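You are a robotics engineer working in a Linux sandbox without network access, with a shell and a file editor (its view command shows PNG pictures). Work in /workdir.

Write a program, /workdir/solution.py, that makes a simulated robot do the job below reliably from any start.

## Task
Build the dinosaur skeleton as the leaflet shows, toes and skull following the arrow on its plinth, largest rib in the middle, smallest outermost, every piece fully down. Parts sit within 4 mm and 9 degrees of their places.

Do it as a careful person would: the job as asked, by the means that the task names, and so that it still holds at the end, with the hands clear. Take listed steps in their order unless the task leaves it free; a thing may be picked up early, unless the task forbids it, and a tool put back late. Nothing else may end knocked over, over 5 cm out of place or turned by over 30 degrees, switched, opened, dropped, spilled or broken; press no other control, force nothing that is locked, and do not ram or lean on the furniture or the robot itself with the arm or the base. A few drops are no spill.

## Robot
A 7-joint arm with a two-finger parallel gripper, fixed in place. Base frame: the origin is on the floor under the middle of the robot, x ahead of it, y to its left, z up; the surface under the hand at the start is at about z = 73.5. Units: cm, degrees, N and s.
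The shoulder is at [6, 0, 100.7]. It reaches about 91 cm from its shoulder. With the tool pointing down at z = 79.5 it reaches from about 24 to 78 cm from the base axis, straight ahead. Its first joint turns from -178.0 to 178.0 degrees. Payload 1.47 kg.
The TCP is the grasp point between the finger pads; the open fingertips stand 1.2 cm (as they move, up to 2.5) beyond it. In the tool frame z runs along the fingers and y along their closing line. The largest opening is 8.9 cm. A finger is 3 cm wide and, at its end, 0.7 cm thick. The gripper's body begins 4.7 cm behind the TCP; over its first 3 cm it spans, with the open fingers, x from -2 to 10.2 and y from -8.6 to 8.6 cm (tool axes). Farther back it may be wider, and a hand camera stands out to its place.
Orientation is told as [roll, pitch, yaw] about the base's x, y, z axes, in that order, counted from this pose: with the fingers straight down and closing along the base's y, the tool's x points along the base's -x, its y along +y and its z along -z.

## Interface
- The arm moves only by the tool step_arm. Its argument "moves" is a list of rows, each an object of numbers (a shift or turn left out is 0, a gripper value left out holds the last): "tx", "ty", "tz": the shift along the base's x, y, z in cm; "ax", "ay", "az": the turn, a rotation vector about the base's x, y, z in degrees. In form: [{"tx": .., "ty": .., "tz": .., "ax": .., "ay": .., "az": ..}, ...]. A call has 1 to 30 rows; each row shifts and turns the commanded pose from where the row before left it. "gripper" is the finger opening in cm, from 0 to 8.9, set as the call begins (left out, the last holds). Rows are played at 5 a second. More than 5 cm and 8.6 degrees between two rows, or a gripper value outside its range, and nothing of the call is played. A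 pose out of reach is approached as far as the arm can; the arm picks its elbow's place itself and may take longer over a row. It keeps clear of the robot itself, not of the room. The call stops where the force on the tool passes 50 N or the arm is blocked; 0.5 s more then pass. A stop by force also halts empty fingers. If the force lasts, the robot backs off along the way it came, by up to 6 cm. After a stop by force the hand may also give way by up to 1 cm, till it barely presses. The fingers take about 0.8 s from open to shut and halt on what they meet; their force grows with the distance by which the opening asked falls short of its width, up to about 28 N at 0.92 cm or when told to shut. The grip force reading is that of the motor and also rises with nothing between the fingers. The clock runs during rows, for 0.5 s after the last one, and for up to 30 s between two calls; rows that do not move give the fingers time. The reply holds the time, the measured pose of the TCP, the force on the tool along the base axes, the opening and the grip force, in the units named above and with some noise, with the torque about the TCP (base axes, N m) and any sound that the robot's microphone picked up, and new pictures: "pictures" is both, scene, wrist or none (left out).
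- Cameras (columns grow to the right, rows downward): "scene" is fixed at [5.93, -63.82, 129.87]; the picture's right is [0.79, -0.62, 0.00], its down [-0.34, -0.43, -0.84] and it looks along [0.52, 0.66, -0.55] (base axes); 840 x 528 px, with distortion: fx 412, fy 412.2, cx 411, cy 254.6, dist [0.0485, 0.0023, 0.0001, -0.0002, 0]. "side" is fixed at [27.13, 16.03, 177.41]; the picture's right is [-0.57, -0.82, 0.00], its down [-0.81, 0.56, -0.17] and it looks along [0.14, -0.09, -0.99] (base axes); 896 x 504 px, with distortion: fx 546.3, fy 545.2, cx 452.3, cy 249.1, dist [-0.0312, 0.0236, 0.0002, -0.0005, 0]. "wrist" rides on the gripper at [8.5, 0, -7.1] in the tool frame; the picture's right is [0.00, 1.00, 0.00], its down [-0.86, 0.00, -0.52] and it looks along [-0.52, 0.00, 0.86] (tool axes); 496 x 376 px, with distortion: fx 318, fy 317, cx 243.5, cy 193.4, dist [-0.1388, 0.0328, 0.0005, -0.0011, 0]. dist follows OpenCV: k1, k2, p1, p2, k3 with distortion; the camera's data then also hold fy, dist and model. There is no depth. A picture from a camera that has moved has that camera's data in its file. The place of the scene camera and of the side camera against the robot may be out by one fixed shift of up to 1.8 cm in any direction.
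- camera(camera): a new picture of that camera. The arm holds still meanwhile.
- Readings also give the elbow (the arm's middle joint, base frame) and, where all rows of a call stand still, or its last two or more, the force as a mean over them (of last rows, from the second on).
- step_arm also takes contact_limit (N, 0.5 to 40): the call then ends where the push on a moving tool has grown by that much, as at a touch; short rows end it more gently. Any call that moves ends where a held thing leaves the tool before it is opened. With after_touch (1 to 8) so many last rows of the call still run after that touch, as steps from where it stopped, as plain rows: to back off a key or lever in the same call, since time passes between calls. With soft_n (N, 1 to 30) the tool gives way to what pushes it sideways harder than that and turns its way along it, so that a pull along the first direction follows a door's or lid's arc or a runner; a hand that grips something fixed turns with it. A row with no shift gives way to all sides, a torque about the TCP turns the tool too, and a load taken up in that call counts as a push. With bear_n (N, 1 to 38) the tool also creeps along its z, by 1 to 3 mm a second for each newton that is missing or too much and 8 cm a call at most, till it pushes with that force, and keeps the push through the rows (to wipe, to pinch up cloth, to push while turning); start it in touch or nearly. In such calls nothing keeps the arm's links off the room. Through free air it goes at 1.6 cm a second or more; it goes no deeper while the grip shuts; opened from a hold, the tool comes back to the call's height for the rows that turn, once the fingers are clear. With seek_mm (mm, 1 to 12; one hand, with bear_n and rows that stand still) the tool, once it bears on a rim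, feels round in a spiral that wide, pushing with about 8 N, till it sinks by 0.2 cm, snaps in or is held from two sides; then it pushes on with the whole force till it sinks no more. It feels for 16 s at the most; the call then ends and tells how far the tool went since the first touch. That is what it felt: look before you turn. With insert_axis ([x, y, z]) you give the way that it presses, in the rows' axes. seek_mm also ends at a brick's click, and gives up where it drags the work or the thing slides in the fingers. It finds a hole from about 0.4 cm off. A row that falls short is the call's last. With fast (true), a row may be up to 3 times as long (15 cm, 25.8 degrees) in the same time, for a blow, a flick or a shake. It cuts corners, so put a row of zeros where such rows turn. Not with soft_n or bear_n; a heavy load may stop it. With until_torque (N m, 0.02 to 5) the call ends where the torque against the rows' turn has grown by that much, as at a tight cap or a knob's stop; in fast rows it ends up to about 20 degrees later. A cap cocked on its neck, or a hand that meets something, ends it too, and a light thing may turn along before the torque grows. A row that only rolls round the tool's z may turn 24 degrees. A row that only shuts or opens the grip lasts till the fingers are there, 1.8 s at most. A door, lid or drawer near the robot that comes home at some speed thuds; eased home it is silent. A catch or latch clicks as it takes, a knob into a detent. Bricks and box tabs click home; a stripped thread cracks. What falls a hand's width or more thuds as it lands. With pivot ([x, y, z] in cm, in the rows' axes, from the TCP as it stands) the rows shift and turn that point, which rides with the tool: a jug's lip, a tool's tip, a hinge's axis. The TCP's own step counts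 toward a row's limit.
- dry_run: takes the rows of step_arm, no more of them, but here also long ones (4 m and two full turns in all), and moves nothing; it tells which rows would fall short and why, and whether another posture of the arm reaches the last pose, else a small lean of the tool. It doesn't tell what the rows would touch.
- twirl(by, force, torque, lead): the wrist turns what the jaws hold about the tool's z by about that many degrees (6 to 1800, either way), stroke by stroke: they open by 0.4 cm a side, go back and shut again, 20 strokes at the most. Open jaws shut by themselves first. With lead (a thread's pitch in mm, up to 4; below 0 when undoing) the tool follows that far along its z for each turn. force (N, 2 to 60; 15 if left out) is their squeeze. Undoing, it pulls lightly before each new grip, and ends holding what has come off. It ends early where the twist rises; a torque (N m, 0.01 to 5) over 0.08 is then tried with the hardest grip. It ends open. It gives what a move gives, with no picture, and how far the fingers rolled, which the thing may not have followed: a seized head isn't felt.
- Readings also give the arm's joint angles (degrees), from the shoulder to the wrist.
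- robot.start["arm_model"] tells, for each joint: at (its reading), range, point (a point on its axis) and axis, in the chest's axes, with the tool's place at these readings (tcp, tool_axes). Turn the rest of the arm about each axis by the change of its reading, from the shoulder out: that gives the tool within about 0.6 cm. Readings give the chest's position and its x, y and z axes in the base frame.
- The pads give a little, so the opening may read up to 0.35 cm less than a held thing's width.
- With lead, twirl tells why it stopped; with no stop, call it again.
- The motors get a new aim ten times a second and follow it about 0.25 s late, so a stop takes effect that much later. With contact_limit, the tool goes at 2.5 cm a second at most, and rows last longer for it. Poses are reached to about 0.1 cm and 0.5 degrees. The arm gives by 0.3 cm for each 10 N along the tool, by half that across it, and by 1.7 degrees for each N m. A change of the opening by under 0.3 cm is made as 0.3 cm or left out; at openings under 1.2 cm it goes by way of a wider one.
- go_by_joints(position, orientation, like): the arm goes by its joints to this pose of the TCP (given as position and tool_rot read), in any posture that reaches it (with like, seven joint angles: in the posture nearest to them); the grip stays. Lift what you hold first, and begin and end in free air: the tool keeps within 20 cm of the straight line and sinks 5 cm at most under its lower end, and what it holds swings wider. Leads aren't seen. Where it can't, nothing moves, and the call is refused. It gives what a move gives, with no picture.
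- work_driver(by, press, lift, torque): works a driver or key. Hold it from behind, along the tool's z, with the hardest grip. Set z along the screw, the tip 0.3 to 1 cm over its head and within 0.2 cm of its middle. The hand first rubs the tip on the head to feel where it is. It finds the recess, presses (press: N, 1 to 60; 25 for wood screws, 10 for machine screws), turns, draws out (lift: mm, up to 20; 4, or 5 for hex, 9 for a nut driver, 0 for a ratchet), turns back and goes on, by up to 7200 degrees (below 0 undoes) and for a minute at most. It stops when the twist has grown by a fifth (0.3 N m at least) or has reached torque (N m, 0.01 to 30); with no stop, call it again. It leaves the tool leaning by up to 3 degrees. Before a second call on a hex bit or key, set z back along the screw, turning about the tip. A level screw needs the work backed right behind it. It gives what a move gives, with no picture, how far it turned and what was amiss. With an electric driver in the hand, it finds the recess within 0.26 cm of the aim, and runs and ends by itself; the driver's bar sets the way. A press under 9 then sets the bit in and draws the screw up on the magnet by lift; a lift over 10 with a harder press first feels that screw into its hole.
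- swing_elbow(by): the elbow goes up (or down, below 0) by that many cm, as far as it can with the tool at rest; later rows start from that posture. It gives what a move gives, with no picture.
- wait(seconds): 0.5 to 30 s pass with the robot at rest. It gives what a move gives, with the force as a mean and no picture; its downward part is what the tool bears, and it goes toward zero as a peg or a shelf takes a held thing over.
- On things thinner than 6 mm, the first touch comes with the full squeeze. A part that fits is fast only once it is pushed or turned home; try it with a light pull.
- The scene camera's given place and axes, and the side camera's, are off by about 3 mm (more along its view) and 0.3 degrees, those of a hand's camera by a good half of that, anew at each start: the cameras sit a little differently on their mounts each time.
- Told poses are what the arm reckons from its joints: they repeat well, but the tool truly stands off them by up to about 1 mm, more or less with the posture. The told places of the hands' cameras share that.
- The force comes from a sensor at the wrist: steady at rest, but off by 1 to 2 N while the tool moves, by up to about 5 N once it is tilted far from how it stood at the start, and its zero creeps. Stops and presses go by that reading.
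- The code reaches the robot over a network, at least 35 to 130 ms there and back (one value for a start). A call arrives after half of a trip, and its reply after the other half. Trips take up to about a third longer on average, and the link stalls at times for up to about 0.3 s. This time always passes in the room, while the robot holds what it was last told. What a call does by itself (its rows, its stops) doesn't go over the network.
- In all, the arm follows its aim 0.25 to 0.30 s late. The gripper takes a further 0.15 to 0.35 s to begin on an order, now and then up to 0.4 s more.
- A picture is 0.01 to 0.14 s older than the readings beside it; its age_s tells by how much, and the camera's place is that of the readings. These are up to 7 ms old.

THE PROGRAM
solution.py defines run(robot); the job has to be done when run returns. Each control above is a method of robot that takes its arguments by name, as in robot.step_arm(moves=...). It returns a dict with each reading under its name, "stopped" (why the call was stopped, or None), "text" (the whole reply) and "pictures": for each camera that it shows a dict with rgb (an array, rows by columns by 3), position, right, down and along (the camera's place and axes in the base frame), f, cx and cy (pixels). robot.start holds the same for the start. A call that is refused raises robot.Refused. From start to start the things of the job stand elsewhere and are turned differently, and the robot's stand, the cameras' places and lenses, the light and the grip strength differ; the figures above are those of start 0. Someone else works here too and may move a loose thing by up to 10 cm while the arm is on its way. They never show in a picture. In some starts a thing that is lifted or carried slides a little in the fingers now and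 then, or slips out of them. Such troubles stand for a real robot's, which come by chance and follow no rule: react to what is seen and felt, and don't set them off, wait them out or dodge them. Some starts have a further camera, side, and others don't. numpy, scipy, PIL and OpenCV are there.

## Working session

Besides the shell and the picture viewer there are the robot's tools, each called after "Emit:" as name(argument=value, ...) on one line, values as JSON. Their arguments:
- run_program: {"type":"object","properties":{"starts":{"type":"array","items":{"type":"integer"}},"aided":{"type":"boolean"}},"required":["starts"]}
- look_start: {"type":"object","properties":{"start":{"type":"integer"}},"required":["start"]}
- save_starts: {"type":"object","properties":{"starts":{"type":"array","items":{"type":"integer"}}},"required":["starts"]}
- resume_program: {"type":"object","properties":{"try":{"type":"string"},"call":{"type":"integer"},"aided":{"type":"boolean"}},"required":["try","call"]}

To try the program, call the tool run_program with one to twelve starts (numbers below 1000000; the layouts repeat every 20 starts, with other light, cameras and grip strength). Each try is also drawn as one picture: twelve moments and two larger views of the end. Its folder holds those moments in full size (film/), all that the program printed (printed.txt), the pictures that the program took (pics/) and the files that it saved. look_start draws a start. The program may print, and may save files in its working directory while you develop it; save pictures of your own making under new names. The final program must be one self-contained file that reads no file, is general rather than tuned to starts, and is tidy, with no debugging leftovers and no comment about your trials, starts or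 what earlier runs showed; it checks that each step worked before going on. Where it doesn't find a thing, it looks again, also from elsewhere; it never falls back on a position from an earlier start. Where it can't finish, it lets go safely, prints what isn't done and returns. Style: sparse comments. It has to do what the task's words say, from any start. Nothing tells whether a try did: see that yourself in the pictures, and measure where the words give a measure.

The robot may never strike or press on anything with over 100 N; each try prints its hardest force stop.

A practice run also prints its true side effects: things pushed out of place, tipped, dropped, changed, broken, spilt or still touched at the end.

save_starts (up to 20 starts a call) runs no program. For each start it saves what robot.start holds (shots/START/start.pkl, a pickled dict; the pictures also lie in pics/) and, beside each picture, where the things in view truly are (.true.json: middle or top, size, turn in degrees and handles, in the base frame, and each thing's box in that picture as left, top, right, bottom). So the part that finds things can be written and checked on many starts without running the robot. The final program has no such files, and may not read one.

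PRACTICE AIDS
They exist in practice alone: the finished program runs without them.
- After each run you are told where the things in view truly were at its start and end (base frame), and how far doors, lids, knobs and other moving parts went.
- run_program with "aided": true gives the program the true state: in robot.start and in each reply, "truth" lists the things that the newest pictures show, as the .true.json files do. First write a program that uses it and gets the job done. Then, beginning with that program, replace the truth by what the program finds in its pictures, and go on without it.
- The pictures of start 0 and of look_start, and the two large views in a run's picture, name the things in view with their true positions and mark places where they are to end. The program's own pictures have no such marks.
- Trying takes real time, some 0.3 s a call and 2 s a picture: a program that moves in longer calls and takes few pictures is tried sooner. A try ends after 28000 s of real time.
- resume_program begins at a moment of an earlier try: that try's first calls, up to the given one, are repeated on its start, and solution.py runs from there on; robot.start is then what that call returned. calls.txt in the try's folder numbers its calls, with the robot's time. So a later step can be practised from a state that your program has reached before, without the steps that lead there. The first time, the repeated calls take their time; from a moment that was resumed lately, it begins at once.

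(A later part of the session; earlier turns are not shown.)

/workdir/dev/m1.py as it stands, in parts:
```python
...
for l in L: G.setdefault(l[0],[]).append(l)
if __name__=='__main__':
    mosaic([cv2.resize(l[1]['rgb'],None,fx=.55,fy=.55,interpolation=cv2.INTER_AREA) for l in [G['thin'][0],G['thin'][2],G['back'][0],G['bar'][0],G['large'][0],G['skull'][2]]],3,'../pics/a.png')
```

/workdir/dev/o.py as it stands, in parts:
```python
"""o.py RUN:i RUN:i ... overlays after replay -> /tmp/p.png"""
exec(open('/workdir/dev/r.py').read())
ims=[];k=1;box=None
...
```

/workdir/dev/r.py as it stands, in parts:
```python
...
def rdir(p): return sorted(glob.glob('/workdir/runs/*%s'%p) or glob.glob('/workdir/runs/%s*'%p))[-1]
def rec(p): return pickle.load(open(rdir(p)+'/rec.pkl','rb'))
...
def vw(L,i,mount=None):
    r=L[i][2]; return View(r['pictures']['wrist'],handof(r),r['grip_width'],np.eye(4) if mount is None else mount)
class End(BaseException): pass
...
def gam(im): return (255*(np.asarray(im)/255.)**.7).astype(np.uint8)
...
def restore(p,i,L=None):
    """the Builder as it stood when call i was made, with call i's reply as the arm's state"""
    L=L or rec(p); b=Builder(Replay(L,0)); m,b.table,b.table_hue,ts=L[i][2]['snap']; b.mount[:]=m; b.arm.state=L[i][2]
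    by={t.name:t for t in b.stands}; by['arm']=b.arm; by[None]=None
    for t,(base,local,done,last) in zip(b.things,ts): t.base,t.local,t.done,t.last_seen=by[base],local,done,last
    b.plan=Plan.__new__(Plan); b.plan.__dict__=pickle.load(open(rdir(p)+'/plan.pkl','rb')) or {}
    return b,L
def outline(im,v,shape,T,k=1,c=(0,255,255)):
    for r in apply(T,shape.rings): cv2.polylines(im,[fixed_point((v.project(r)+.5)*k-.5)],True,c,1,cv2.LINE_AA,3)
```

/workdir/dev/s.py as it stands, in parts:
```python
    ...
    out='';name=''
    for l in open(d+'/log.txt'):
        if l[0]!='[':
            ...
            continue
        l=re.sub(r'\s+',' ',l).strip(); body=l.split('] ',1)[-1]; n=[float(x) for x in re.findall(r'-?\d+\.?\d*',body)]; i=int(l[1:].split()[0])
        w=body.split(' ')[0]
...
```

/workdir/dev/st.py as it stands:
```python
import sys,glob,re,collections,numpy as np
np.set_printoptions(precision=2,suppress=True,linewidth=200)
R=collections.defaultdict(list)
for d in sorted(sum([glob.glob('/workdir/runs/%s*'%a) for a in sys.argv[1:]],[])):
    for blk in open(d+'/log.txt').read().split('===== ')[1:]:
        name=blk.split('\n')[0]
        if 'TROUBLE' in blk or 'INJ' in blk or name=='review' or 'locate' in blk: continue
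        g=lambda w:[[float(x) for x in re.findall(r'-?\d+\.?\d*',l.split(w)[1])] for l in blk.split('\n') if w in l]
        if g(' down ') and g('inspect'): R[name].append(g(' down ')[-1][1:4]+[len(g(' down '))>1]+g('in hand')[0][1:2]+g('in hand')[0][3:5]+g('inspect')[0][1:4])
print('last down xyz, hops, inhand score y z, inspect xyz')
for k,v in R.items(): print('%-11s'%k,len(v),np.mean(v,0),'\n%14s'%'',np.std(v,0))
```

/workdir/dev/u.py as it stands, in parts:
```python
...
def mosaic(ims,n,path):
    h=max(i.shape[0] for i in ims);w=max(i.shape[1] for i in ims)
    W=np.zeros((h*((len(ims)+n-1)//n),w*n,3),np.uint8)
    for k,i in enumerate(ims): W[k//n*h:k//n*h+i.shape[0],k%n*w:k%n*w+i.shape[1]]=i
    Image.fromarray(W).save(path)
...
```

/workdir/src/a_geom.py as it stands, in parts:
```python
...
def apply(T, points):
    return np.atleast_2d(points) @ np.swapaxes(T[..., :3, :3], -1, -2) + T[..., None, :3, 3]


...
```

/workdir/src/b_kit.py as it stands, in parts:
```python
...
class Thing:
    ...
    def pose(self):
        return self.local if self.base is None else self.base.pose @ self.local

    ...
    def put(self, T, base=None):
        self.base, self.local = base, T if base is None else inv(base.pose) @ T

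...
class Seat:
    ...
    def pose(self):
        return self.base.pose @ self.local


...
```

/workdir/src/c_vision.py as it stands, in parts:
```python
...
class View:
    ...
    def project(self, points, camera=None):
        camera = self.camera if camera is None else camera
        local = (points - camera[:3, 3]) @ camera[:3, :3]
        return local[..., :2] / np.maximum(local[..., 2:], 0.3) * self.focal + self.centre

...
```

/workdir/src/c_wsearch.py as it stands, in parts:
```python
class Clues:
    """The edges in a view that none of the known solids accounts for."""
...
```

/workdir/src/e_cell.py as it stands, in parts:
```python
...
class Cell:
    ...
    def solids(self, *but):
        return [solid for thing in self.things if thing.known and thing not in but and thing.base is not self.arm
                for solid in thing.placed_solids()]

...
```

Emit:
run_program(starts=[211,213,214,215,216,217], aided=true)

```text
start 211: the program ran to its end; ended at 3347 s after 1432 calls; force stops 0; side effects: none; picture: runs/021_start211/film.png
truly, at the start (base frame, cm): dinosaur plinth middle [32.4, -7.4, 74.5], turned 136.0 degrees; thin leg middle [30.4, 15.1, 78.8], turned -91.0 degrees; thin leg middle [37.4, 15.0, 78.8], turned -91.0 degrees; thick leg middle [44.4, 14.8, 78.8], turned -91.0 degrees; thick leg middle [51.4, 14.7, 78.8], turned -91.0 degrees; cross bar middle [49.8, -34.0, 75.6], turned -90.0 degrees; cross bar middle [49.8, -41.0, 75.6], turned -90.0 degrees; backbone middle [40.8, 23.3, 81.2], turned 179.0 degrees; small rib middle [30.0, -34.0, 77.6], turned -90.0 degrees; medium rib middle [30.0, -48.0, 78.1], turned -90.0 degrees; large rib middle [40.0, -41.0, 78.7], turned -90.0 degrees; medium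 rib middle [40.0, -34.0, 78.1], turned -90.0 degrees; small rib middle [30.0, -41.0, 77.6], turned -90.0 degrees; tail bone middle [37.5, -48.0, 76.1], turned -90.0 degrees; tail bone middle [44.0, -48.0, 76.1], turned -90.0 degrees; skull middle [51.0, -47.3, 77.0], turned -90.0 degrees
truly, at the end (base frame, cm): dinosaur plinth middle [32.4, -7.4, 74.5], turned 136.0 degrees; thin leg middle [39.9, -10.0, 78.8], turned 136.0 degrees; thin leg middle [35.2, -14.9, 78.8], turned 136.0 degrees; thick leg middle [29.8, -0.1, 78.8], turned 136.0 degrees; thick leg middle [25.1, -5.0, 78.8], turned 136.0 degrees; cross bar middle [37.4, -12.3, 82.6], turned -44.0 degrees; cross bar middle [27.4, -2.5, 82.6], turned -44.0 degrees; backbone middle [31.3, -6.3, 86.4], turned 136.0 degrees; small rib middle [35.7, -10.5, 84.2], turned -44.0 degrees; medium rib middle [30.7, -5.8, 83.6], turned -44.0 degrees; large rib middle [32.4, -7.3, 83.1], turned -44.0 degrees; medium rib middle [34.1, -8.9, 83.6], turned -45.0 degrees; small rib middle [29.1, -4.2, 84.2], turned -44.0 degrees; tail bone middle [29.1, -4.1, 89.3], turned -43.0 degrees; tail bone middle [25.2, -0.4, 84.2], turned -44.0 degrees; skull middle [43.0, -17.5, 92.7], turned 136.0 degrees
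Not in place: tail bone

start 213: the program ran to its end; ended at 1037 s after 514 calls; force stops 0; side effects: none; picture: runs/021_start213/film.png
truly, at the start (base frame, cm): dinosaur plinth middle [35.4, 37.8, 74.5], turned -113.0 degrees; thin leg middle [7.0, 46.7, 78.8], turned -37.0 degrees; thin leg middle [11.3, 52.3, 78.8], turned -37.0 degrees; thick leg middle [15.6, 57.8, 78.8], turned -37.0 degrees; thick leg middle [19.9, 63.3, 78.8], turned -37.0 degrees; cross bar middle [56.1, 28.5, 75.6], turned -46.0 degrees; cross bar middle [60.9, 23.4, 75.6], turned -46.0 degrees; backbone middle [6.7, 59.9, 81.2], turned -127.0 degrees; small rib middle [41.7, 14.8, 77.6], turned -46.0 degrees; medium rib middle [51.3, 4.7, 78.1], turned -46.0 degrees; large rib middle [53.8, 16.6, 78.7], turned -46.0 degrees; medium rib middle [49.0, 21.7, 78.1], turned -46.0 degrees; small rib middle [46.5, 9.7, 77.6], turned -46.0 degrees; tail bone middle [56.8, 9.8, 76.1], turned -46.0 degrees; tail bone middle [61.5, 14.3, 76.1], turned -46.0 degrees; skull middle [66.1, 19.6, 77.0], turned -46.0 degrees
truly, at the end (base frame, cm): dinosaur plinth middle [35.4, 37.8, 74.5], turned -113.0 degrees; thin leg middle [35.1, 45.8, 78.8], turned -113.0 degrees; thin leg middle [41.4, 43.1, 78.8], turned -113.0 degrees; thick leg middle [29.6, 32.8, 78.8], turned -113.0 degrees; thick leg middle [35.8, 30.1, 78.8], turned -113.0 degrees; cross bar middle [38.2, 44.3, 82.6], turned -113.0 degrees; cross bar middle [32.7, 31.4, 82.6], turned -113.0 degrees; backbone middle [34.9, 36.5, 86.4], turned -113.0 degrees; small rib middle [37.2, 42.1, 84.2], turned -113.0 degrees; medium rib middle [34.6, 35.7, 83.6], turned 67.0 degrees; large rib middle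 [35.5, 37.8, 83.1], turned -113.0 degrees; medium rib middle [36.3, 40.0, 83.6], turned -113.0 degrees; small rib middle [33.6, 33.6, 84.2], turned 67.0 degrees; tail bone middle [30.5, 26.1, 83.0], turned -113.0 degrees; tail bone middle [31.5, 28.7, 84.2], turned -113.0 degrees; skull middle [41.2, 51.3, 92.7], turned -113.0 degrees
The skeleton is complete.

start 214: the program ran to its end; ended at 1666 s after 753 calls; force stops 0; side effects: none; picture: runs/021_start214/film.png
truly, at the start (base frame, cm): dinosaur plinth middle [41.3, -9.2, 74.5], turned -7.0 degrees; thin leg middle [27.1, 21.4, 78.8], turned -90.0 degrees; thin leg middle [34.1, 21.4, 78.8], turned -90.0 degrees; thick leg middle [41.1, 21.3, 78.8], turned -90.0 degrees; thick leg middle [48.1, 21.3, 78.8], turned -90.0 degrees; cross bar middle [48.1, -29.6, 75.6], turned -92.0 degrees; cross bar middle [47.9, -36.6, 75.6], turned -92.0 degrees; backbone middle [37.4, 29.7, 81.2], turned -180.0 degrees; small rib middle [28.3, -29.0, 77.6], turned -92.0 degrees; medium rib middle [27.9, -43.0, 78.1], turned -92.0 degrees; large rib middle [38.1, -36.3, 78.7], turned -92.0 degrees; medium rib middle [38.3, -29.3, 78.1], turned -92.0 degrees; small rib middle [28.1, -36.0, 77.6], turned -92.0 degrees; tail bone middle [35.4, -43.2, 76.1], turned -92.0 degrees; tail bone middle [41.9, -43.4, 76.1], turned -92.0 degrees; skull middle [48.9, -43.0, 77.0], turned -92.0 degrees
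truly, at the end (base frame, cm): dinosaur plinth middle [41.3, -9.2, 74.5], turned -7.0 degrees; thin leg middle [33.7, -11.8, 78.8], turned -7.0 degrees; thin leg middle [34.5, -5.0, 78.8], turned -7.0 degrees; thick leg middle [47.8, -13.4, 78.8], turned -7.0 degrees; thick leg middle [48.6, -6.6, 78.8], turned -7.0 degrees; cross bar middle [34.3, -8.4, 82.6], turned -7.0 degrees; cross bar middle [48.2, -10.0, 82.6], turned -7.0 degrees; backbone middle [42.7, -9.4, 86.4], turned -6.0 degrees; small rib middle [36.7, -8.7, 84.2], turned -6.0 degrees; medium rib middle [43.5, -9.4, 83.6], turned -7.0 degrees; large rib middle [41.3, -9.2, 83.1], turned -6.0 degrees; medium rib middle [39.0, -8.9, 83.6], turned 174.0 degrees; small rib middle [45.8, -9.7, 84.2], turned -7.0 degrees; tail bone middle [54.0, -10.6, 83.0], turned -6.0 degrees; tail bone middle [51.2, -10.3, 84.2], turned -7.0 degrees; skull middle [26.7, -7.6, 92.7], turned -6.0 degrees
The skeleton is complete.

start 215: the program ran to its end; ended at 1643 s after 735 calls; force stops 0; side effects: none; picture: runs/021_start215/film.png
truly, at the start (base frame, cm): dinosaur plinth middle [27.0, 37.9, 74.5], turned 51.0 degrees; thin leg middle [4.7, 49.2, 78.8], turned -49.0 degrees; thin leg middle [10.0, 53.8, 78.8], turned -49.0 degrees; thick leg middle [15.4, 58.3, 78.8], turned -49.0 degrees; thick leg middle [20.7, 62.9, 78.8], turned -49.0 degrees; cross bar middle [56.5, 28.3, 75.6], turned -51.0 degrees; cross bar middle [60.9, 22.8, 75.6], turned -51.0 degrees; backbone middle [7.0, 62.2, 81.2], turned -139.0 degrees; small rib middle [41.0, 16.0, 77.6], turned -51.0 degrees; medium rib middle [49.8, 5.0, 78.1], turned -51.0 degrees; large rib middle [53.2, 16.7, 78.7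], turned -51.0 degrees; medium rib middle [48.8, 22.2, 78.1], turned -51.0 degrees; small rib middle [45.4, 10.5, 77.6], turned -51.0 degrees; tail bone middle [55.6, 9.7, 76.1], turned -51.0 degrees; tail bone middle [60.7, 13.8, 76.1], turned -51.0 degrees; skull middle [65.8, 18.6, 77.0], turned -51.0 degrees
truly, at the end (base frame, cm): dinosaur plinth middle [27.0, 37.9, 74.5], turned 51.0 degrees; thin leg middle [25.1, 30.0, 78.8], turned 51.0 degrees; thin leg middle [19.9, 34.4, 78.8], turned 51.0 degrees; thick leg middle [34.0, 41.2, 78.8], turned 51.0 degrees; thick leg middle [28.6, 45.4, 78.8], turned 51.0 degrees; cross bar middle [22.6, 32.3, 82.6], turned 49.0 degrees; cross bar middle [31.3, 43.3, 82.6], turned -128.0 degrees; backbone middle [27.9, 39.0, 86.4], turned 52.0 degrees; small rib middle [24.1, 34.2, 84.2], turned 51.0 degrees; medium rib middle [28.4, 39.7, 83.6], turned 51.0 degrees; large rib middle [27.0, 37.8, 83.1], turned 52.0 degrees; medium rib middle [25.5, 36.0, 83.6], turned 58.0 degrees; small rib middle [29.8, 41.5, 84.2], turned 52.0 degrees; tail bone middle [34.9, 47.9, 83.0], turned 52.0 degrees; tail bone middle [33.1, 45.7, 84.2], turned 52.0 degrees; skull middle [17.9, 26.4, 92.8], turned 52.0 degrees
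The skeleton is complete.

start 216: the program ran to its end; ended at 3213 s after 1383 calls; force stops 0; side effects: none; picture: runs/021_start216/film.png
truly, at the start (base frame, cm): dinosaur plinth middle [45.5, 4.9, 74.5], turned -93.0 degrees; thin leg middle [29.5, 27.8, 78.8], turned -92.0 degrees; thin leg middle [36.5, 27.6, 78.8], turned -92.0 degrees; thick leg middle [43.5, 27.2, 78.8], turned -92.0 degrees; thick leg middle [50.5, 26.9, 78.8], turned -92.0 degrees; cross bar middle [49.1, -22.8, 75.6], turned -86.0 degrees; cross bar middle [49.6, -29.7, 75.6], turned -86.0 degrees; backbone middle [40.1, 35.7, 81.2], turned 178.0 degrees; small rib middle [29.3, -24.2, 77.6], turned -86.0 degrees; medium rib middle [30.4, -38.2, 78.1], turned -86.0 degrees; large rib middle [39.8, -30.5, 78.7], turned -86.0 degrees; medium rib middle [39.3, -23.5, 78.1], turned -86.0 degrees; small rib middle [29.8, -31.2, 77.6], turned -86.0 degrees; tail bone middle [37.8, -37.6, 76.1], turned -86.0 degrees; tail bone middle [44.3, -37.1, 76.1], turned -86.0 degrees; skull middle [51.3, -36.0, 77.0], turned -86.0 degrees
truly, at the end (base frame, cm): dinosaur plinth middle [45.5, 4.9, 74.5], turned -93.0 degrees; thin leg middle [42.5, 12.2, 78.8], turned -93.0 degrees; thin leg middle [49.3, 11.9, 78.8], turned -93.0 degrees; thick leg middle [41.8, -1.9, 78.8], turned -93.0 degrees; thick leg middle [48.6, -2.2, 78.8], turned -93.0 degrees; cross bar middle [45.9, 11.9, 82.6], turned -93.0 degrees; cross bar middle [45.2, -2.1, 82.6], turned -93.0 degrees; backbone middle [45.4, 3.4, 86.4], turned -93.0 degrees; small rib middle [45.7, 9.5, 84.2], turned 87.0 degrees; medium rib middle [45.4, 2.6, 83.6], turned -93.0 degrees; large rib middle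 [45.5, 4.9, 83.1], turned -93.0 degrees; medium rib middle [45.6, 7.2, 83.6], turned -93.0 degrees; small rib middle [45.2, 0.3, 84.2], turned -93.0 degrees; tail bone middle [29.5, -0.4, 73.7], turned 40.0 degrees; tail bone middle [45.0, -5.1, 84.2], turned -93.0 degrees; skull middle [46.1, 19.5, 92.7], turned -93.0 degrees
Not in place: tail bone

start 217: the program ran to its end; ended at 1818 s after 809 calls; force stops 0; side effects: none; picture: runs/021_start217/film.png
truly, at the start (base frame, cm): dinosaur plinth middle [42.0, 27.2, 74.5], turned 111.0 degrees; thin leg middle [14.1, 37.9, 78.8], turned -52.0 degrees; thin leg middle [19.6, 42.2, 78.8], turned -52.0 degrees; thick leg middle [25.2, 46.4, 78.8], turned -52.0 degrees; thick leg middle [30.7, 50.8, 78.8], turned -52.0 degrees; cross bar middle [66.4, 18.5, 75.6], turned -48.0 degrees; cross bar middle [71.2, 13.3, 75.6], turned -48.0 degrees; backbone middle [17.0, 50.8, 81.2], turned -142.0 degrees; small rib middle [51.8, 5.1, 77.6], turned -48.0 degrees; medium rib middle [61.2, -5.2, 78.1], turned -48.0 degrees; large rib middle [63.9, 6.7, 78.7], turned -48.0 degrees; medium rib middle [59.2, 11.9, 78.1], turned -48.0 degrees; small rib middle [56.5, -0.1, 77.6], turned -48.0 degrees; tail bone middle [66.8, -0.2, 76.1], turned -48.0 degrees; tail bone middle [71.6, 4.2, 76.1], turned -48.0 degrees; skull middle [76.3, 9.4, 77.0], turned -48.0 degrees
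truly, at the end (base frame, cm): dinosaur plinth middle [42.0, 27.3, 74.5], turned 111.0 degrees; thin leg middle [47.8, 21.7, 78.8], turned 111.0 degrees; thin leg middle [41.4, 19.3, 78.8], turned 111.0 degrees; thick leg middle [42.8, 35.0, 78.8], turned 111.0 degrees; thick leg middle [36.4, 32.5, 78.8], turned 111.0 degrees; cross bar middle [44.6, 20.7, 82.6], turned -69.0 degrees; cross bar middle [39.6, 33.8, 82.6], turned -69.0 degrees; backbone middle [41.5, 28.7, 86.4], turned 111.0 degrees; small rib middle [43.7, 23.0, 84.2], turned -69.0 degrees; medium rib middle [41.3, 29.4, 83.6], turned -70.0 degrees; large rib middle [42.1, 27.3, 83.1], turned -69.0 degrees; medium rib middle [42.9, 25.1, 83.6], turned -70.0 degrees; small rib middle [40.4, 31.6, 84.2], turned -69.0 degrees; tail bone middle [37.5, 39.2, 83.0], turned -69.0 degrees; tail bone middle [38.6, 36.6, 84.2], turned 111.0 degrees; skull middle [47.3, 13.6, 92.7], turned 111.0 degrees
The skeleton is complete.
```

```bash
cd /workdir && python3 dev/s.py 021; python3 dev/st.py 021 | head -5
```

```text
## 021_start211 
30 thin leg: dn45(0.06 0.08 0.84);
59 thin leg: dn73(-0.03 0 0.75);
84 thick leg: dn99(0.03 0.05 0.85);
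111 thick leg: dn125(0.07 0.03 0.89);
301 small rib: INJ; T311:slip; L322 0.69 (27.5 -18.7 73.5 r0); 323 REFUSED go_by_joints it found no way there; nothing moved; T323:way there; nothing moved;
323 tail bone: INJ; T334:slip; L345 0.13 (27.5 -18.7 80 r0); L358 0.23 (27.5 -18.7 80.1 r0); L369 0.35 (34.3 -5.3 83.4 r-1); L380 0.16 (27.5 -18.7 80 r0); T380:nowhere to be seen;
407 skull: INJ; T417:slip; L430 0.68 (52.8 -44.9 76.8 r-178); L440 0.68 (52.8 -44.9 76.8 r-179); ch 6.6 w1.5 l41; park4; L466 0.74 (35.8 -62.1 75.4 r-177); L476 0.71 (35.8 -62.1 75.3 r-179); ch 4.2 w1.5 l1; park5; L500 0.78 (36.2 -59.6 74.6 r1); L510 0.86 (36.2 -59.6 74.6 r1); ch 1.9 w1.5 l50;
550 small rib: L561 0.71 (27.4 -18.7 73.4 r0); L569 0.72 (27.4 -18.7 73.5 r0);
591 tail bone: L605 0.54 (40 -34 76.5 r-165); L615 0.55 (42.9 -33.7 75.5 r91); ch 4.9 w0.5 l38; park6; g0; T624:the fingers missed it; L638 0.58 (42.2 -41.1 75.2 r69); L648 0.64 (39.4 -40.7 76.3 r-104); ch 5.3 w0.5 l30; park6; g0; T655:the fingers missed it; L669 0.45 (39.8 -40.4 75.9 r-108); L677 0.55 (41.5 -32.9 75.8 r-146); ch 7.3 w0.5 l38; park6; T683:the fingers met something; L697 0.55 (37.6 -40.5 76.3 r-67); L707 0.51 (37.6 -40.8 75.7 r-47); ch 3.1 w0.5 l48; g0; T714:the fingers missed it; L724 0.60 (38.9 -33.1 76.5 r-116); L732 0.63 (42.4 -41.3 75.8 r-120); ch 6.0 w3.8 l29; park6; g0; T743:the fingers missed it; L757 0.43 (53.3 -58.9 75.9 r-68); L771 0.12 (52 -72 80.1 r76); L782 0.47 (53.2 -59.5 75.2 r50); L790 0.52 (44.5 -71.5 75.1 r-83); ch 4.1 w0.5 l67; 792 travel [ 49.88 -80.56 78.13 134.49 34.23 60.11] [-44.7 85.7 -21.9 21.4 -30.9 51.6 -3. ] 9.08; T792:short: out of reach; L806 0.65 (55 -60.9 74.5 r-105); L818 0.44 (45.8 -68.2 76.4 r-118); L831 0.12 (61 -81.5 77.7 r-116); L840 0.54 (56.2 -60.8 75.6 r-141); L848 0.47 (56 -60.9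 75.3 r-167); L861 0.55 (38.9 -41.7 77.7 r-139); L869 0.30 (40 -41.4 77.2 r-107); L882 -0.14 (33.8 -86.5 79.8 r-119); L895 0.48 (40 -96.3 73.5 r50); T895:nowhere to look from;
908 tail bone: L921 0.78 (59.8 -60.9 75.3 r44); L931 0.35 (59.9 -60.8 75 r-19); L942 0.36 (69.9 -65.2 74.9 r51); L955 0.61 (57.9 -60.9 75.6 r-163); L965 0.32 (58.4 -60.8 75.8 r-164); L978 0.52 (37.3 -41.2 77.4 r-91); L986 0.64 (38.7 -40.4 75.9 r-110); ch 5.6 w0.5 l20; park6; g0; T995:the fingers missed it; L1007 0.61 (30.9 -46.6 76.5 r146); L1015 0.60 (39.4 -40.7 76.3 r96); ch 6.4 w3.8 l20; park2; g0; T1025:the fingers missed it; L1037 0.58 (37.6 -32.5 75.3 r62); L1047 0.60 (43.6 -40.7 75.7 r144); ch 10.1 w2 l30; park1; felt 0.47; g0; T1058:the fingers missed it; L1070 0.64 (38.4 -33.1 76.3 r94); L1078 0.63 (38.5 -39.6 76.4 r-144); ch 8.6 w3.4 l9; park0; felt 0.58; g0; T1089:the fingers missed it; spot rib rack [0.6 0.94 0. 0.01] [ 42.51; L1101 0.42 (40 -39.7 76.8 r-155); L1114 0.30 (52.9 -39.4 76.4 r-168); L1125 0.62 (44.9 -39.4 76.2 r-100); L1135 0.50 (40.2 -31.6 73.7 r29); L1144 0.48 (19.4 -38.5 73.6 r97); L1154 0.47 (19 -55.7 73.7 r55); L1167 0.45 (18.7 -26.4 73.8 r85); L1177 0.44 (18.4 -11.2 73.7 r104); L1188 0.62 (41.5 -40.5 76.7 r-116); L1196 0.62 (41.5 -39.7 75.6 r125); ch 6.5 w0.5 l29; park2; g0; T1205:the fingers missed it; spot rib rack [0.6 0.93 0. 0. ] [ 42.5 -; L1215 0.65 (44.2 -31.1 75.2 r40); L1225 0.54 (42.5 -39.8 75 r68); ch 5.6 w1.4 l49; park7; g0; T1236:the fingers missed it; L1248 0.46 (42.5 -39.2 75 r48); L1256 0.53 (42.8 -31 74.8 r-125); T1256:room for the fingers; L1267 0.44 (42.4 -31.4 75.6 r-143); L1279 0.70 (43.2 -38.9 75.5 r-83); ch 4.9 w0.5 l65; g0; T1290:the fingers missed it; L1307 0.70 (40.5 -31.9 75.7 r-100); L1317 0.54 (43.2 -39.2 75.6 r-83); ch 5.8 w1.4 l59; park7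; felt 0.82; T1325:the fingers met something; L1337 0.62 (41.6 -31.5 76.6 r121); L1345 0.52 (40.6 -38.7 76.2 r101); ch 7.5 w3.8 l18; park6; g0; T1355:the fingers missed it; L1365 0.64 (42.8 -32.5 76.6 r-106); L1373 0.53 (42.5 -32.2 76.3 r-116); ch 6.4 w0.5 l28; park6; g0; T1382:the fingers missed it; L1392 0.52 (42.7 -32.2 76.5 r-105); L1402 0.55 (45 -32 75.9 r-90); ch 4.3 w0.5 l61; g0; T1409:the fingers missed it;
## 021_start213 
57 thin leg: dn70(0.02 -0.02 0.75);
83 thick leg: dn102(0 0.03 0.67);
113 thick leg: dn128(0.12 -0.02 0.73);
231 medium rib: INJ; T240:slip; L251 0.59 (47.8 23.4 74.4 r0); L261 0.64 (47.8 23.6 74.3 r0);
328 small rib: INJ; T339:slip; L354 0.73 (41.6 27.2 73.6 r-1); L362 0.80 (41.7 27.3 73.5 r0);
439 skull: INJ; T449:slip; L462 0.65 (63.6 24.1 74.7 r0); L470 0.66 (63.9 23.7 74.6 r2);
## 021_start214 
223 medium rib: INJ; T231:slip; L242 0.54 (32.7 -22.3 77.8 r-179); L252 0.62 (32.7 -22.3 77.8 r-178); ch 8.1 w2.4 l45; park1; 255 travel [ 22.58 -21.52 83.29 -43.32 -44.97 9.96] [-21.2 -70.4 -68.6 181. -83.5 40.8 120.7] 3.17; T255:short: out of reach; 256 REFUSED go_by_joints it found no way there; nothing moved; T256:way there; nothing moved;
256 medium rib: INJ; T267:slip; L278 0.70 (33.6 -32.6 76.6 r-105); L288 0.70 (33.6 -32.6 76.7 r105); ch 4.8 w1.4 l63; park5; 298 travel [ 34.81 -55.53 81.73 -150. -45.15 0. ] [ 113.3 -18.5 -174.7 110.8 -176.5 -26.2 -74.1] 12.85; T298:short: out of reach; L316 0.61 (28.8 -46.5 74.8 r-89); L326 0.63 (28.8 -46.5 74.9 r90); ch 3.7 w6.7 l44; park5; g6.71; L356 0.74 (37 -55.8 73.5 r0); L366 0.70 (37 -55.8 73.5 r0);
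488 skull: INJ; T498:slip; L513 0.70 (38 -39.6 75 r-86); L523 0.82 (37.9 -39.6 75 r-90); ch 7.8 w1.4 l45; park5; L547 0.67 (57.9 -45.2 74.7 r-1); L555 0.69 (57.9 -45.2 74.5 r0); ch 4.0 w1.5 l50; park2; put down [-0.02 -0.03 0.32 -0.05 0.06 -0.09]; L584 0.71 (61.7 -43.5 73.5 r0); L594 0.66 (61.7 -43.5 73.4 r0); ch 1.2 w1.5 l0;
630 medium rib: L639 0.62 (32.5 -22.2 77.8 r-170); L649 0.66 (32.7 -22.3 77.8 r-179); ch 9.6 w0.9 l49; park0; g0; T658:the fingers missed it; L668 0.76 (34.7 -20.3 73.7 r-90); L676 0.69 (34.7 -20.3 73.7 r-90); ch 4.3 w1.4 l45; park5; g1.56; L704 0.71 (37.1 -55.9 73.5 r0); L714 0.75 (37 -55.9 73.4 r0);
## 021_start215 
28 thin leg: T38:slip; L49 0.57 (4.8 49 74.3 r0); L61 0.56 (4.8 49 74.3 r0); inhand70 -1.21;
84 thin leg: ch 1.3 w0.5 l0;
106 thick leg: T116:slip; L131 0.72 (28.4 45.6 75.7 r-89); L139 0.69 (28.4 45.6 75.7 r-89); ch 3.5 w3.5 l45; park5; g3.64; L167 0.67 (48.8 40 73.5 r0); L177 0.69 (48.8 40 73.5 r0);
245 cross bar: INJ; T255:slip; L272 0.52 (30.4 45.6 75.7 r-89); L282 0.55 (30.4 45.6 75.7 r89); ch 6.4 w2.3 l45; park4; g2.29; L309 0.63 (30.1 71.4 78 r-10); L321 0.70 (30.1 71.4 78.1 r4); ch 2.0 w0.5 l55;
410 medium rib: INJ; T420:slip; L431 0.59 (48.5 6.9 74.2 r0); L439 0.65 (48.6 6.9 74.2 r0); inhand446 -0.55;
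459 small rib: INJ; T469:slip; L480 0.24 (16.9 23 73.6 r-77); L493 0.57 (53.9 17.5 75.9 r-118); L505 0.34 (54.3 19.2 73.8 r56); L516 -0.02 (42.8 37.2 89.1 r-107); L529 0.47 (17.6 27.7 78.6 r-135); L539 0.25 (17.3 27.2 78.4 r-146); L548 -0.30 (14.6 26.1 71.2 r-42); L559 -0.01 (43.1 10.8 90 r-147); T559:nowhere to be seen;
678 small rib: L687 0.45 (26.4 32.3 75.5 r-1); L697 0.54 (26.5 32.2 75.5 r0); ch 2.2 w0.5 l15;
## 021_start216 
30 thin leg: dn47(0.02 -0.07 0.93);
130 cross bar: INJ; T138:slip; L149 0.57 (43.1 -7.5 74.7 r-69); L159 0.66 (43.1 -7.5 74.7 r-68); ch 6.4 w2.1 l61; park2; g2.07; L182 0.69 (37.2 -15.5 78.1 r2); L190 0.74 (37.2 -15.5 78 r0); ch 2.6 w0.5 l40; park5; L212 0.67 (64 -35 73.4 r3); L220 0.79 (64 -35 73.5 r0); inhand229 -0.6;
242 cross bar: ch 1.2 w0.5 l0;
355 small rib: INJ; T365:slip; L376 0.60 (38.7 -16.7 76.7 r-179); L384 0.67 (38.6 -16.7 76.8 r179); ch 9.7 w0.5 l50; park3; L409 0.79 (64 -31.9 80 r-179); L417 0.80 (64 -31.9 80.1 r-179); ch 6.7 w5.4 l46; park1; g5.41; L444 0.75 (40 -48.2 73.6 r90); L452 0.78 (40 -48.2 73.7 r90); ch 3.3 w1.4 l45; park5; g1.56; L480 0.70 (37 -49.8 73.5 r0); L488 0.77 (37.1 -49.8 73.5 r0);
536 tail bone: T546:slip; L559 0.51 (37.9 -22.3 77 r-138); L569 0.56 (42.1 -23.3 76.3 r102); ch 4.4 w0.5 l63; park7; g0; T576:the fingers missed it; spot rib rack [0.6 0.92 0.12 0. ] [ 39.6; L588 0.59 (30.2 -38.2 74.1 r30); L598 0.51 (38.7 -28.9 75.3 r-77); ch 3.1 w0.5 l62; T605:the fingers met something; L617 0.64 (29.2 -36.5 76 r-101); L627 0.57 (20.6 -45.8 74.8 r-79); ch 5.6 w0.5 l60; park6; T635:the fingers met something; L649 0.57 (33.4 -36.9 74.9 r-71); L657 0.58 (40.5 -29.2 75.8 r-94); ch 5.3 w1.4 l55; park7; g0; T667:the fingers missed it; L677 0.74 (38.2 -22.5 76.2 r-101); L687 0.48 (38.5 -22.2 75.7 r-57); L700 0.54 (42 -21.9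 75.3 r-88); L712 0.52 (35.9 -30.9 74.3 r-79); ch 6.5 w3.8 l15; park2; felt 0.51; g0; T723:the fingers missed it; L733 0.60 (39.7 -22.2 75.6 r111); L741 0.47 (38.8 -29.4 75.8 r-135); L750 0.55 (42.3 -21.9 75.3 r-93); L758 0.49 (42.2 -22.2 76.2 r-110); L767 0.60 (40.1 -29.8 75.1 r-61); L775 0.58 (40.7 -22.2 75.7 r-137); ch 9.5 w3.4 l28; park0; felt 0.53; g0; T786:the fingers missed it; L796 0.53 (35 -30.6 75.2 r63); spot rib rack [0.6 0.83 0. 0. ] [ 38.44 ; L804 0.66 (39 -21.3 74.3 r69); ch 6.8 w3.8 l6; park6; g0; T812:the fingers missed it; L822 0.54 (37.6 -29.6 76.2 r100); L832 0.54 (38.6 -29.6 75.6 r-95); ch 5.5 w0.5 l30; park6; g0; T841:the fingers missed it; L851 0.48 (38.7 -29.8 75.9 r-78); L861 0.57 (37 -30.4 76.3 r103); ch 5.5 w0.5 l37; park2; g0; T869:the fingers missed it; L881 0.49 (36.9 -30.1 76.5 r126); L891 0.62 (36.8 -30.1 76.1 r115); ch 6.3 w0.5 l31; park6; g0; T900:the fingers missed it; L910 0.64 (29.8 -37.5 77.5 r-147); L918 0.59 (38.4 -30.6 76.1 r80); ch 5.5 w1.4 l47; park7; felt 0.51; g0; T929:the fingers missed it;
929 tail bone: ch 1.7 w0.5 l0;
952 skull: INJ; T963:slip; L976 0.75 (47.8 -25.6 74.9 r-87); L986 0.86 (47.7 -25.6 75 r-90); ch 8.2 w5.2 l22; park0; g5.2; L1011 0.80 (37.2 -48.5 74.2 r-91); L1021 0.62 (37.2 -48.5 74.2 r-91); ch 5.3 w2.6 l45; park5; g2.58; L1049 0.70 (57.9 -45.1 74.5 r-10); L1059 0.70 (58 -45 74.5 r-1); ch 1.6 w1.5 l62;
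1099 tail bone: L1112 0.61 (31.1 -37.9 75.7 r102); L1120 0.53 (34.7 -30.5 76 r-101); ch 5.9 w3.8 l20; park6; g0; T1129:the fingers missed it; 1132 REFUSED go_by_joints it found no way there; nothing moved; T1132:way there; nothing moved;
1148 tail bone: L1159 0.56 (35.4 -23.6 76.3 r105); L1169 0.57 (39.1 -23 75.9 r-95); ch 6.3 w0.5 l40; park2; g0; T1176:the fingers missed it; L1186 0.52 (20.4 -8.8 74.7 r53); L1194 0.47 (30.9 0.8 73.7 r90); L1205 0.33 (52.9 -21.9 75.2 r-110); L1216 0.50 (36.2 -23.6 75.5 r-73); L1226 0.60 (39.5 -29.8 76 r-136); ch 8.9 w3.4 l47; park0; felt 0.7; T1235:the fingers met something; L1247 0.75 (37.8 -23.2 77.1 r149); L1257 0.55 (41.8 -30.1 75.3 r81); ch 5.3 w0.5 l63; 1262 travel [ 32.32 -25.16 81.07 -133.18 32.91 58.23] [ -49.2 -61.1 0.5 176.5 83.1 22.4 -100.8] 18.24; T1262:short: out of reach; L1276 0.48 (41.6 -30.1 75.4 r72); L1284 0.55 (41.5 -30.3 76.3 r101); ch 6.5 w0.5 l40; park6; g0; T1292:the fingers missed it; L1302 0.61 (31.1 -38.1 75.5 r87); L1312 0.61 (19.3 -47 74.3 r-96); ch 6.8 w0.5 l53; park6; g0; T1322:the fingers missed it; L1336 0.59 (31.8 -38.5 75 r-72); L1346 0.53 (34.8 -29 74.4 r-61); ch 6.0 w1.4 l35; park7; g0; T1357:the fingers missed it; 1360 REFUSED go_by_joints it found no way there; nothing moved; T1360:way there; nothing moved;
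## 021_start217 
197 large rib: INJ; T207:slip; L222 0.60 (63.9 6.8 74.2 r0); L232 0.65 (63.9 6.9 74.3 r0);
339 tail bone: dn357(0.06 0 0.4 F -0.1 -0.2 0.8); dn366(0.03 0.03 0.43 F -0.1 0.1 0.5);
375 tail bone: INJ; T385:slip; L398 0.58 (71.7 25 73.7 r76); L410 0.68 (71.7 25 73.7 r76); ch 5.5 w1.4 l32; park7; g1.24; put down [ 0.07 -0.13 0.98 0.03 0. -0.38]; L438 0.65 (56.9 27.4 73.7 r89); L446 0.83 (56.9 27.4 73.7 r-90); ch 5.9 w3.4 l0; park0; g3.4; L471 0.66 (58.8 26.6 73.7 r-90); L479 0.81 (58.8 26.6 73.7 r-90); ch 3.4 w1.4 l45; park7; g1.36; L505 0.67 (58.1 28 73.6 r3); L513 0.75 (58 28 73.5 r0);
540 skull: INJ; T550:slip; L565 0.82 (59.5 9.2 75 r-89); L573 0.85 (59.4 9.2 75 r-90); ch 5.4 w2.6 l58; park5; felt 0.67; T582:the fingers met something; L592 0.87 (59.4 9.2 75 r-90); L604 0.83 (59.4 9.2 75 r-88); ch 6.4 w2.6 l58; park5; felt 0.78; T614:the fingers met something; L624 0.87 (59.5 9.2 75 r-89); L634 0.86 (59.5 9.2 75 r-89); ch 7.4 w2.6 l58; park5; felt 0.75; T641:the fingers met something; L655 0.88 (59.5 9.2 75 r-90); L665 0.83 (59.5 9.2 75 r-89); ch 8.0 w2.6 l22; park0; felt 0.97; T672:the fingers met something; L684 0.81 (59.5 9.2 75 r-90); L692 0.88 (59.5 9.2 75 r-90); ch 8.1 w2.6 l0; park0; g2.56; L716 0.83 (72.4 -6.8 74.2 r-90); L726 0.77 (72.4 -6.8 74.2 r-90); ch 5.5 w1.4 l45; park5; g1.56; L754 0.72 (73.5 -12 74.7 r-2); L762 0.76 (73.5 -12 74.6 r-1); ch 1.9 w1.5 l50;
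last down xyz, hops, inhand score y z, inspect xyz
thin leg    11 [-0.05  0.01 -0.1   0.36  0.    0.   -0.05 -0.    0.01  0.01] 
               [0.04 0.04 0.13 0.48 0.   0.04 0.14 0.02 0.01 0.03]
thick leg   11 [-0.05 -0.01 -0.13  0.36  0.    0.   -0.09 -0.01 -0.01  0.  ] 
               [0.05 0.03 0.16 0.48 0.   0.03 0.15 0.02 0.01 0.02]
```

```bash
cd /workdir && cat > dev/l.py <<'E'
"""l.py RUN:i ... : the located pose drawn in the four views before call i"""
exec(open('/workdir/dev/r.py').read())
import re
def case(run,i,L=None):
    L=L or rec(run); b,_=restore(run,i+1,L); name=None
    for l in open(rdir(run)+'/log.txt'):
        if '=====' in l: name=l.split('===== ')[1].strip()
        if l.startswith('[%d '%i) and 'locate' in l: n=[float(x) for x in re.findall(r'-?\d+\.?\d*',l.split('locate')[1])][-6:]; break
    b0,_=restore(run,i,L); ks=[k for k,p in enumerate(b0.pieces) if p.name==name and not p.known]; p=b.pieces[ks[-1]]; p.put(None)
    return b,p,[vw(L,j,b.mount) for j in [j for j in range(i+1) if L[j][1].get('pictures')][-4:]],pose(*n)
if __name__=='__main__' and sys.argv[1:]:
    ims=[]
    for a in sys.argv[1:]:
        run,ii=a.split(':'); L=rec(run)
        for i in map(int,ii.split(',')):
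            b,p,vs,T=case(run,i,L)
            for v in vs:
                c=np.clip(v.project(apply(T,p.shape.middle)[0]).astype(int),(65,50),(470,365)); im=cv2.resize(gam(v.rgb),None,fx=3,fy=3,interpolation=cv2.INTER_CUBIC)
                cl=Clues(v,b.solids(),b.table_hue); im[1::3,1::3][cl.away.min(0)==0]=(255,0,0); outline(im,v,p.shape,T,3)
                ims.append(im[3*c[1]-120:3*c[1]+120,3*c[0]-150:3*c[0]+150])
    mosaic(ims,4,'/tmp/p.png')
E
python3 dev/l.py 021_start211:648,921,1279 021_start216:804
```

```text
(no output)
```

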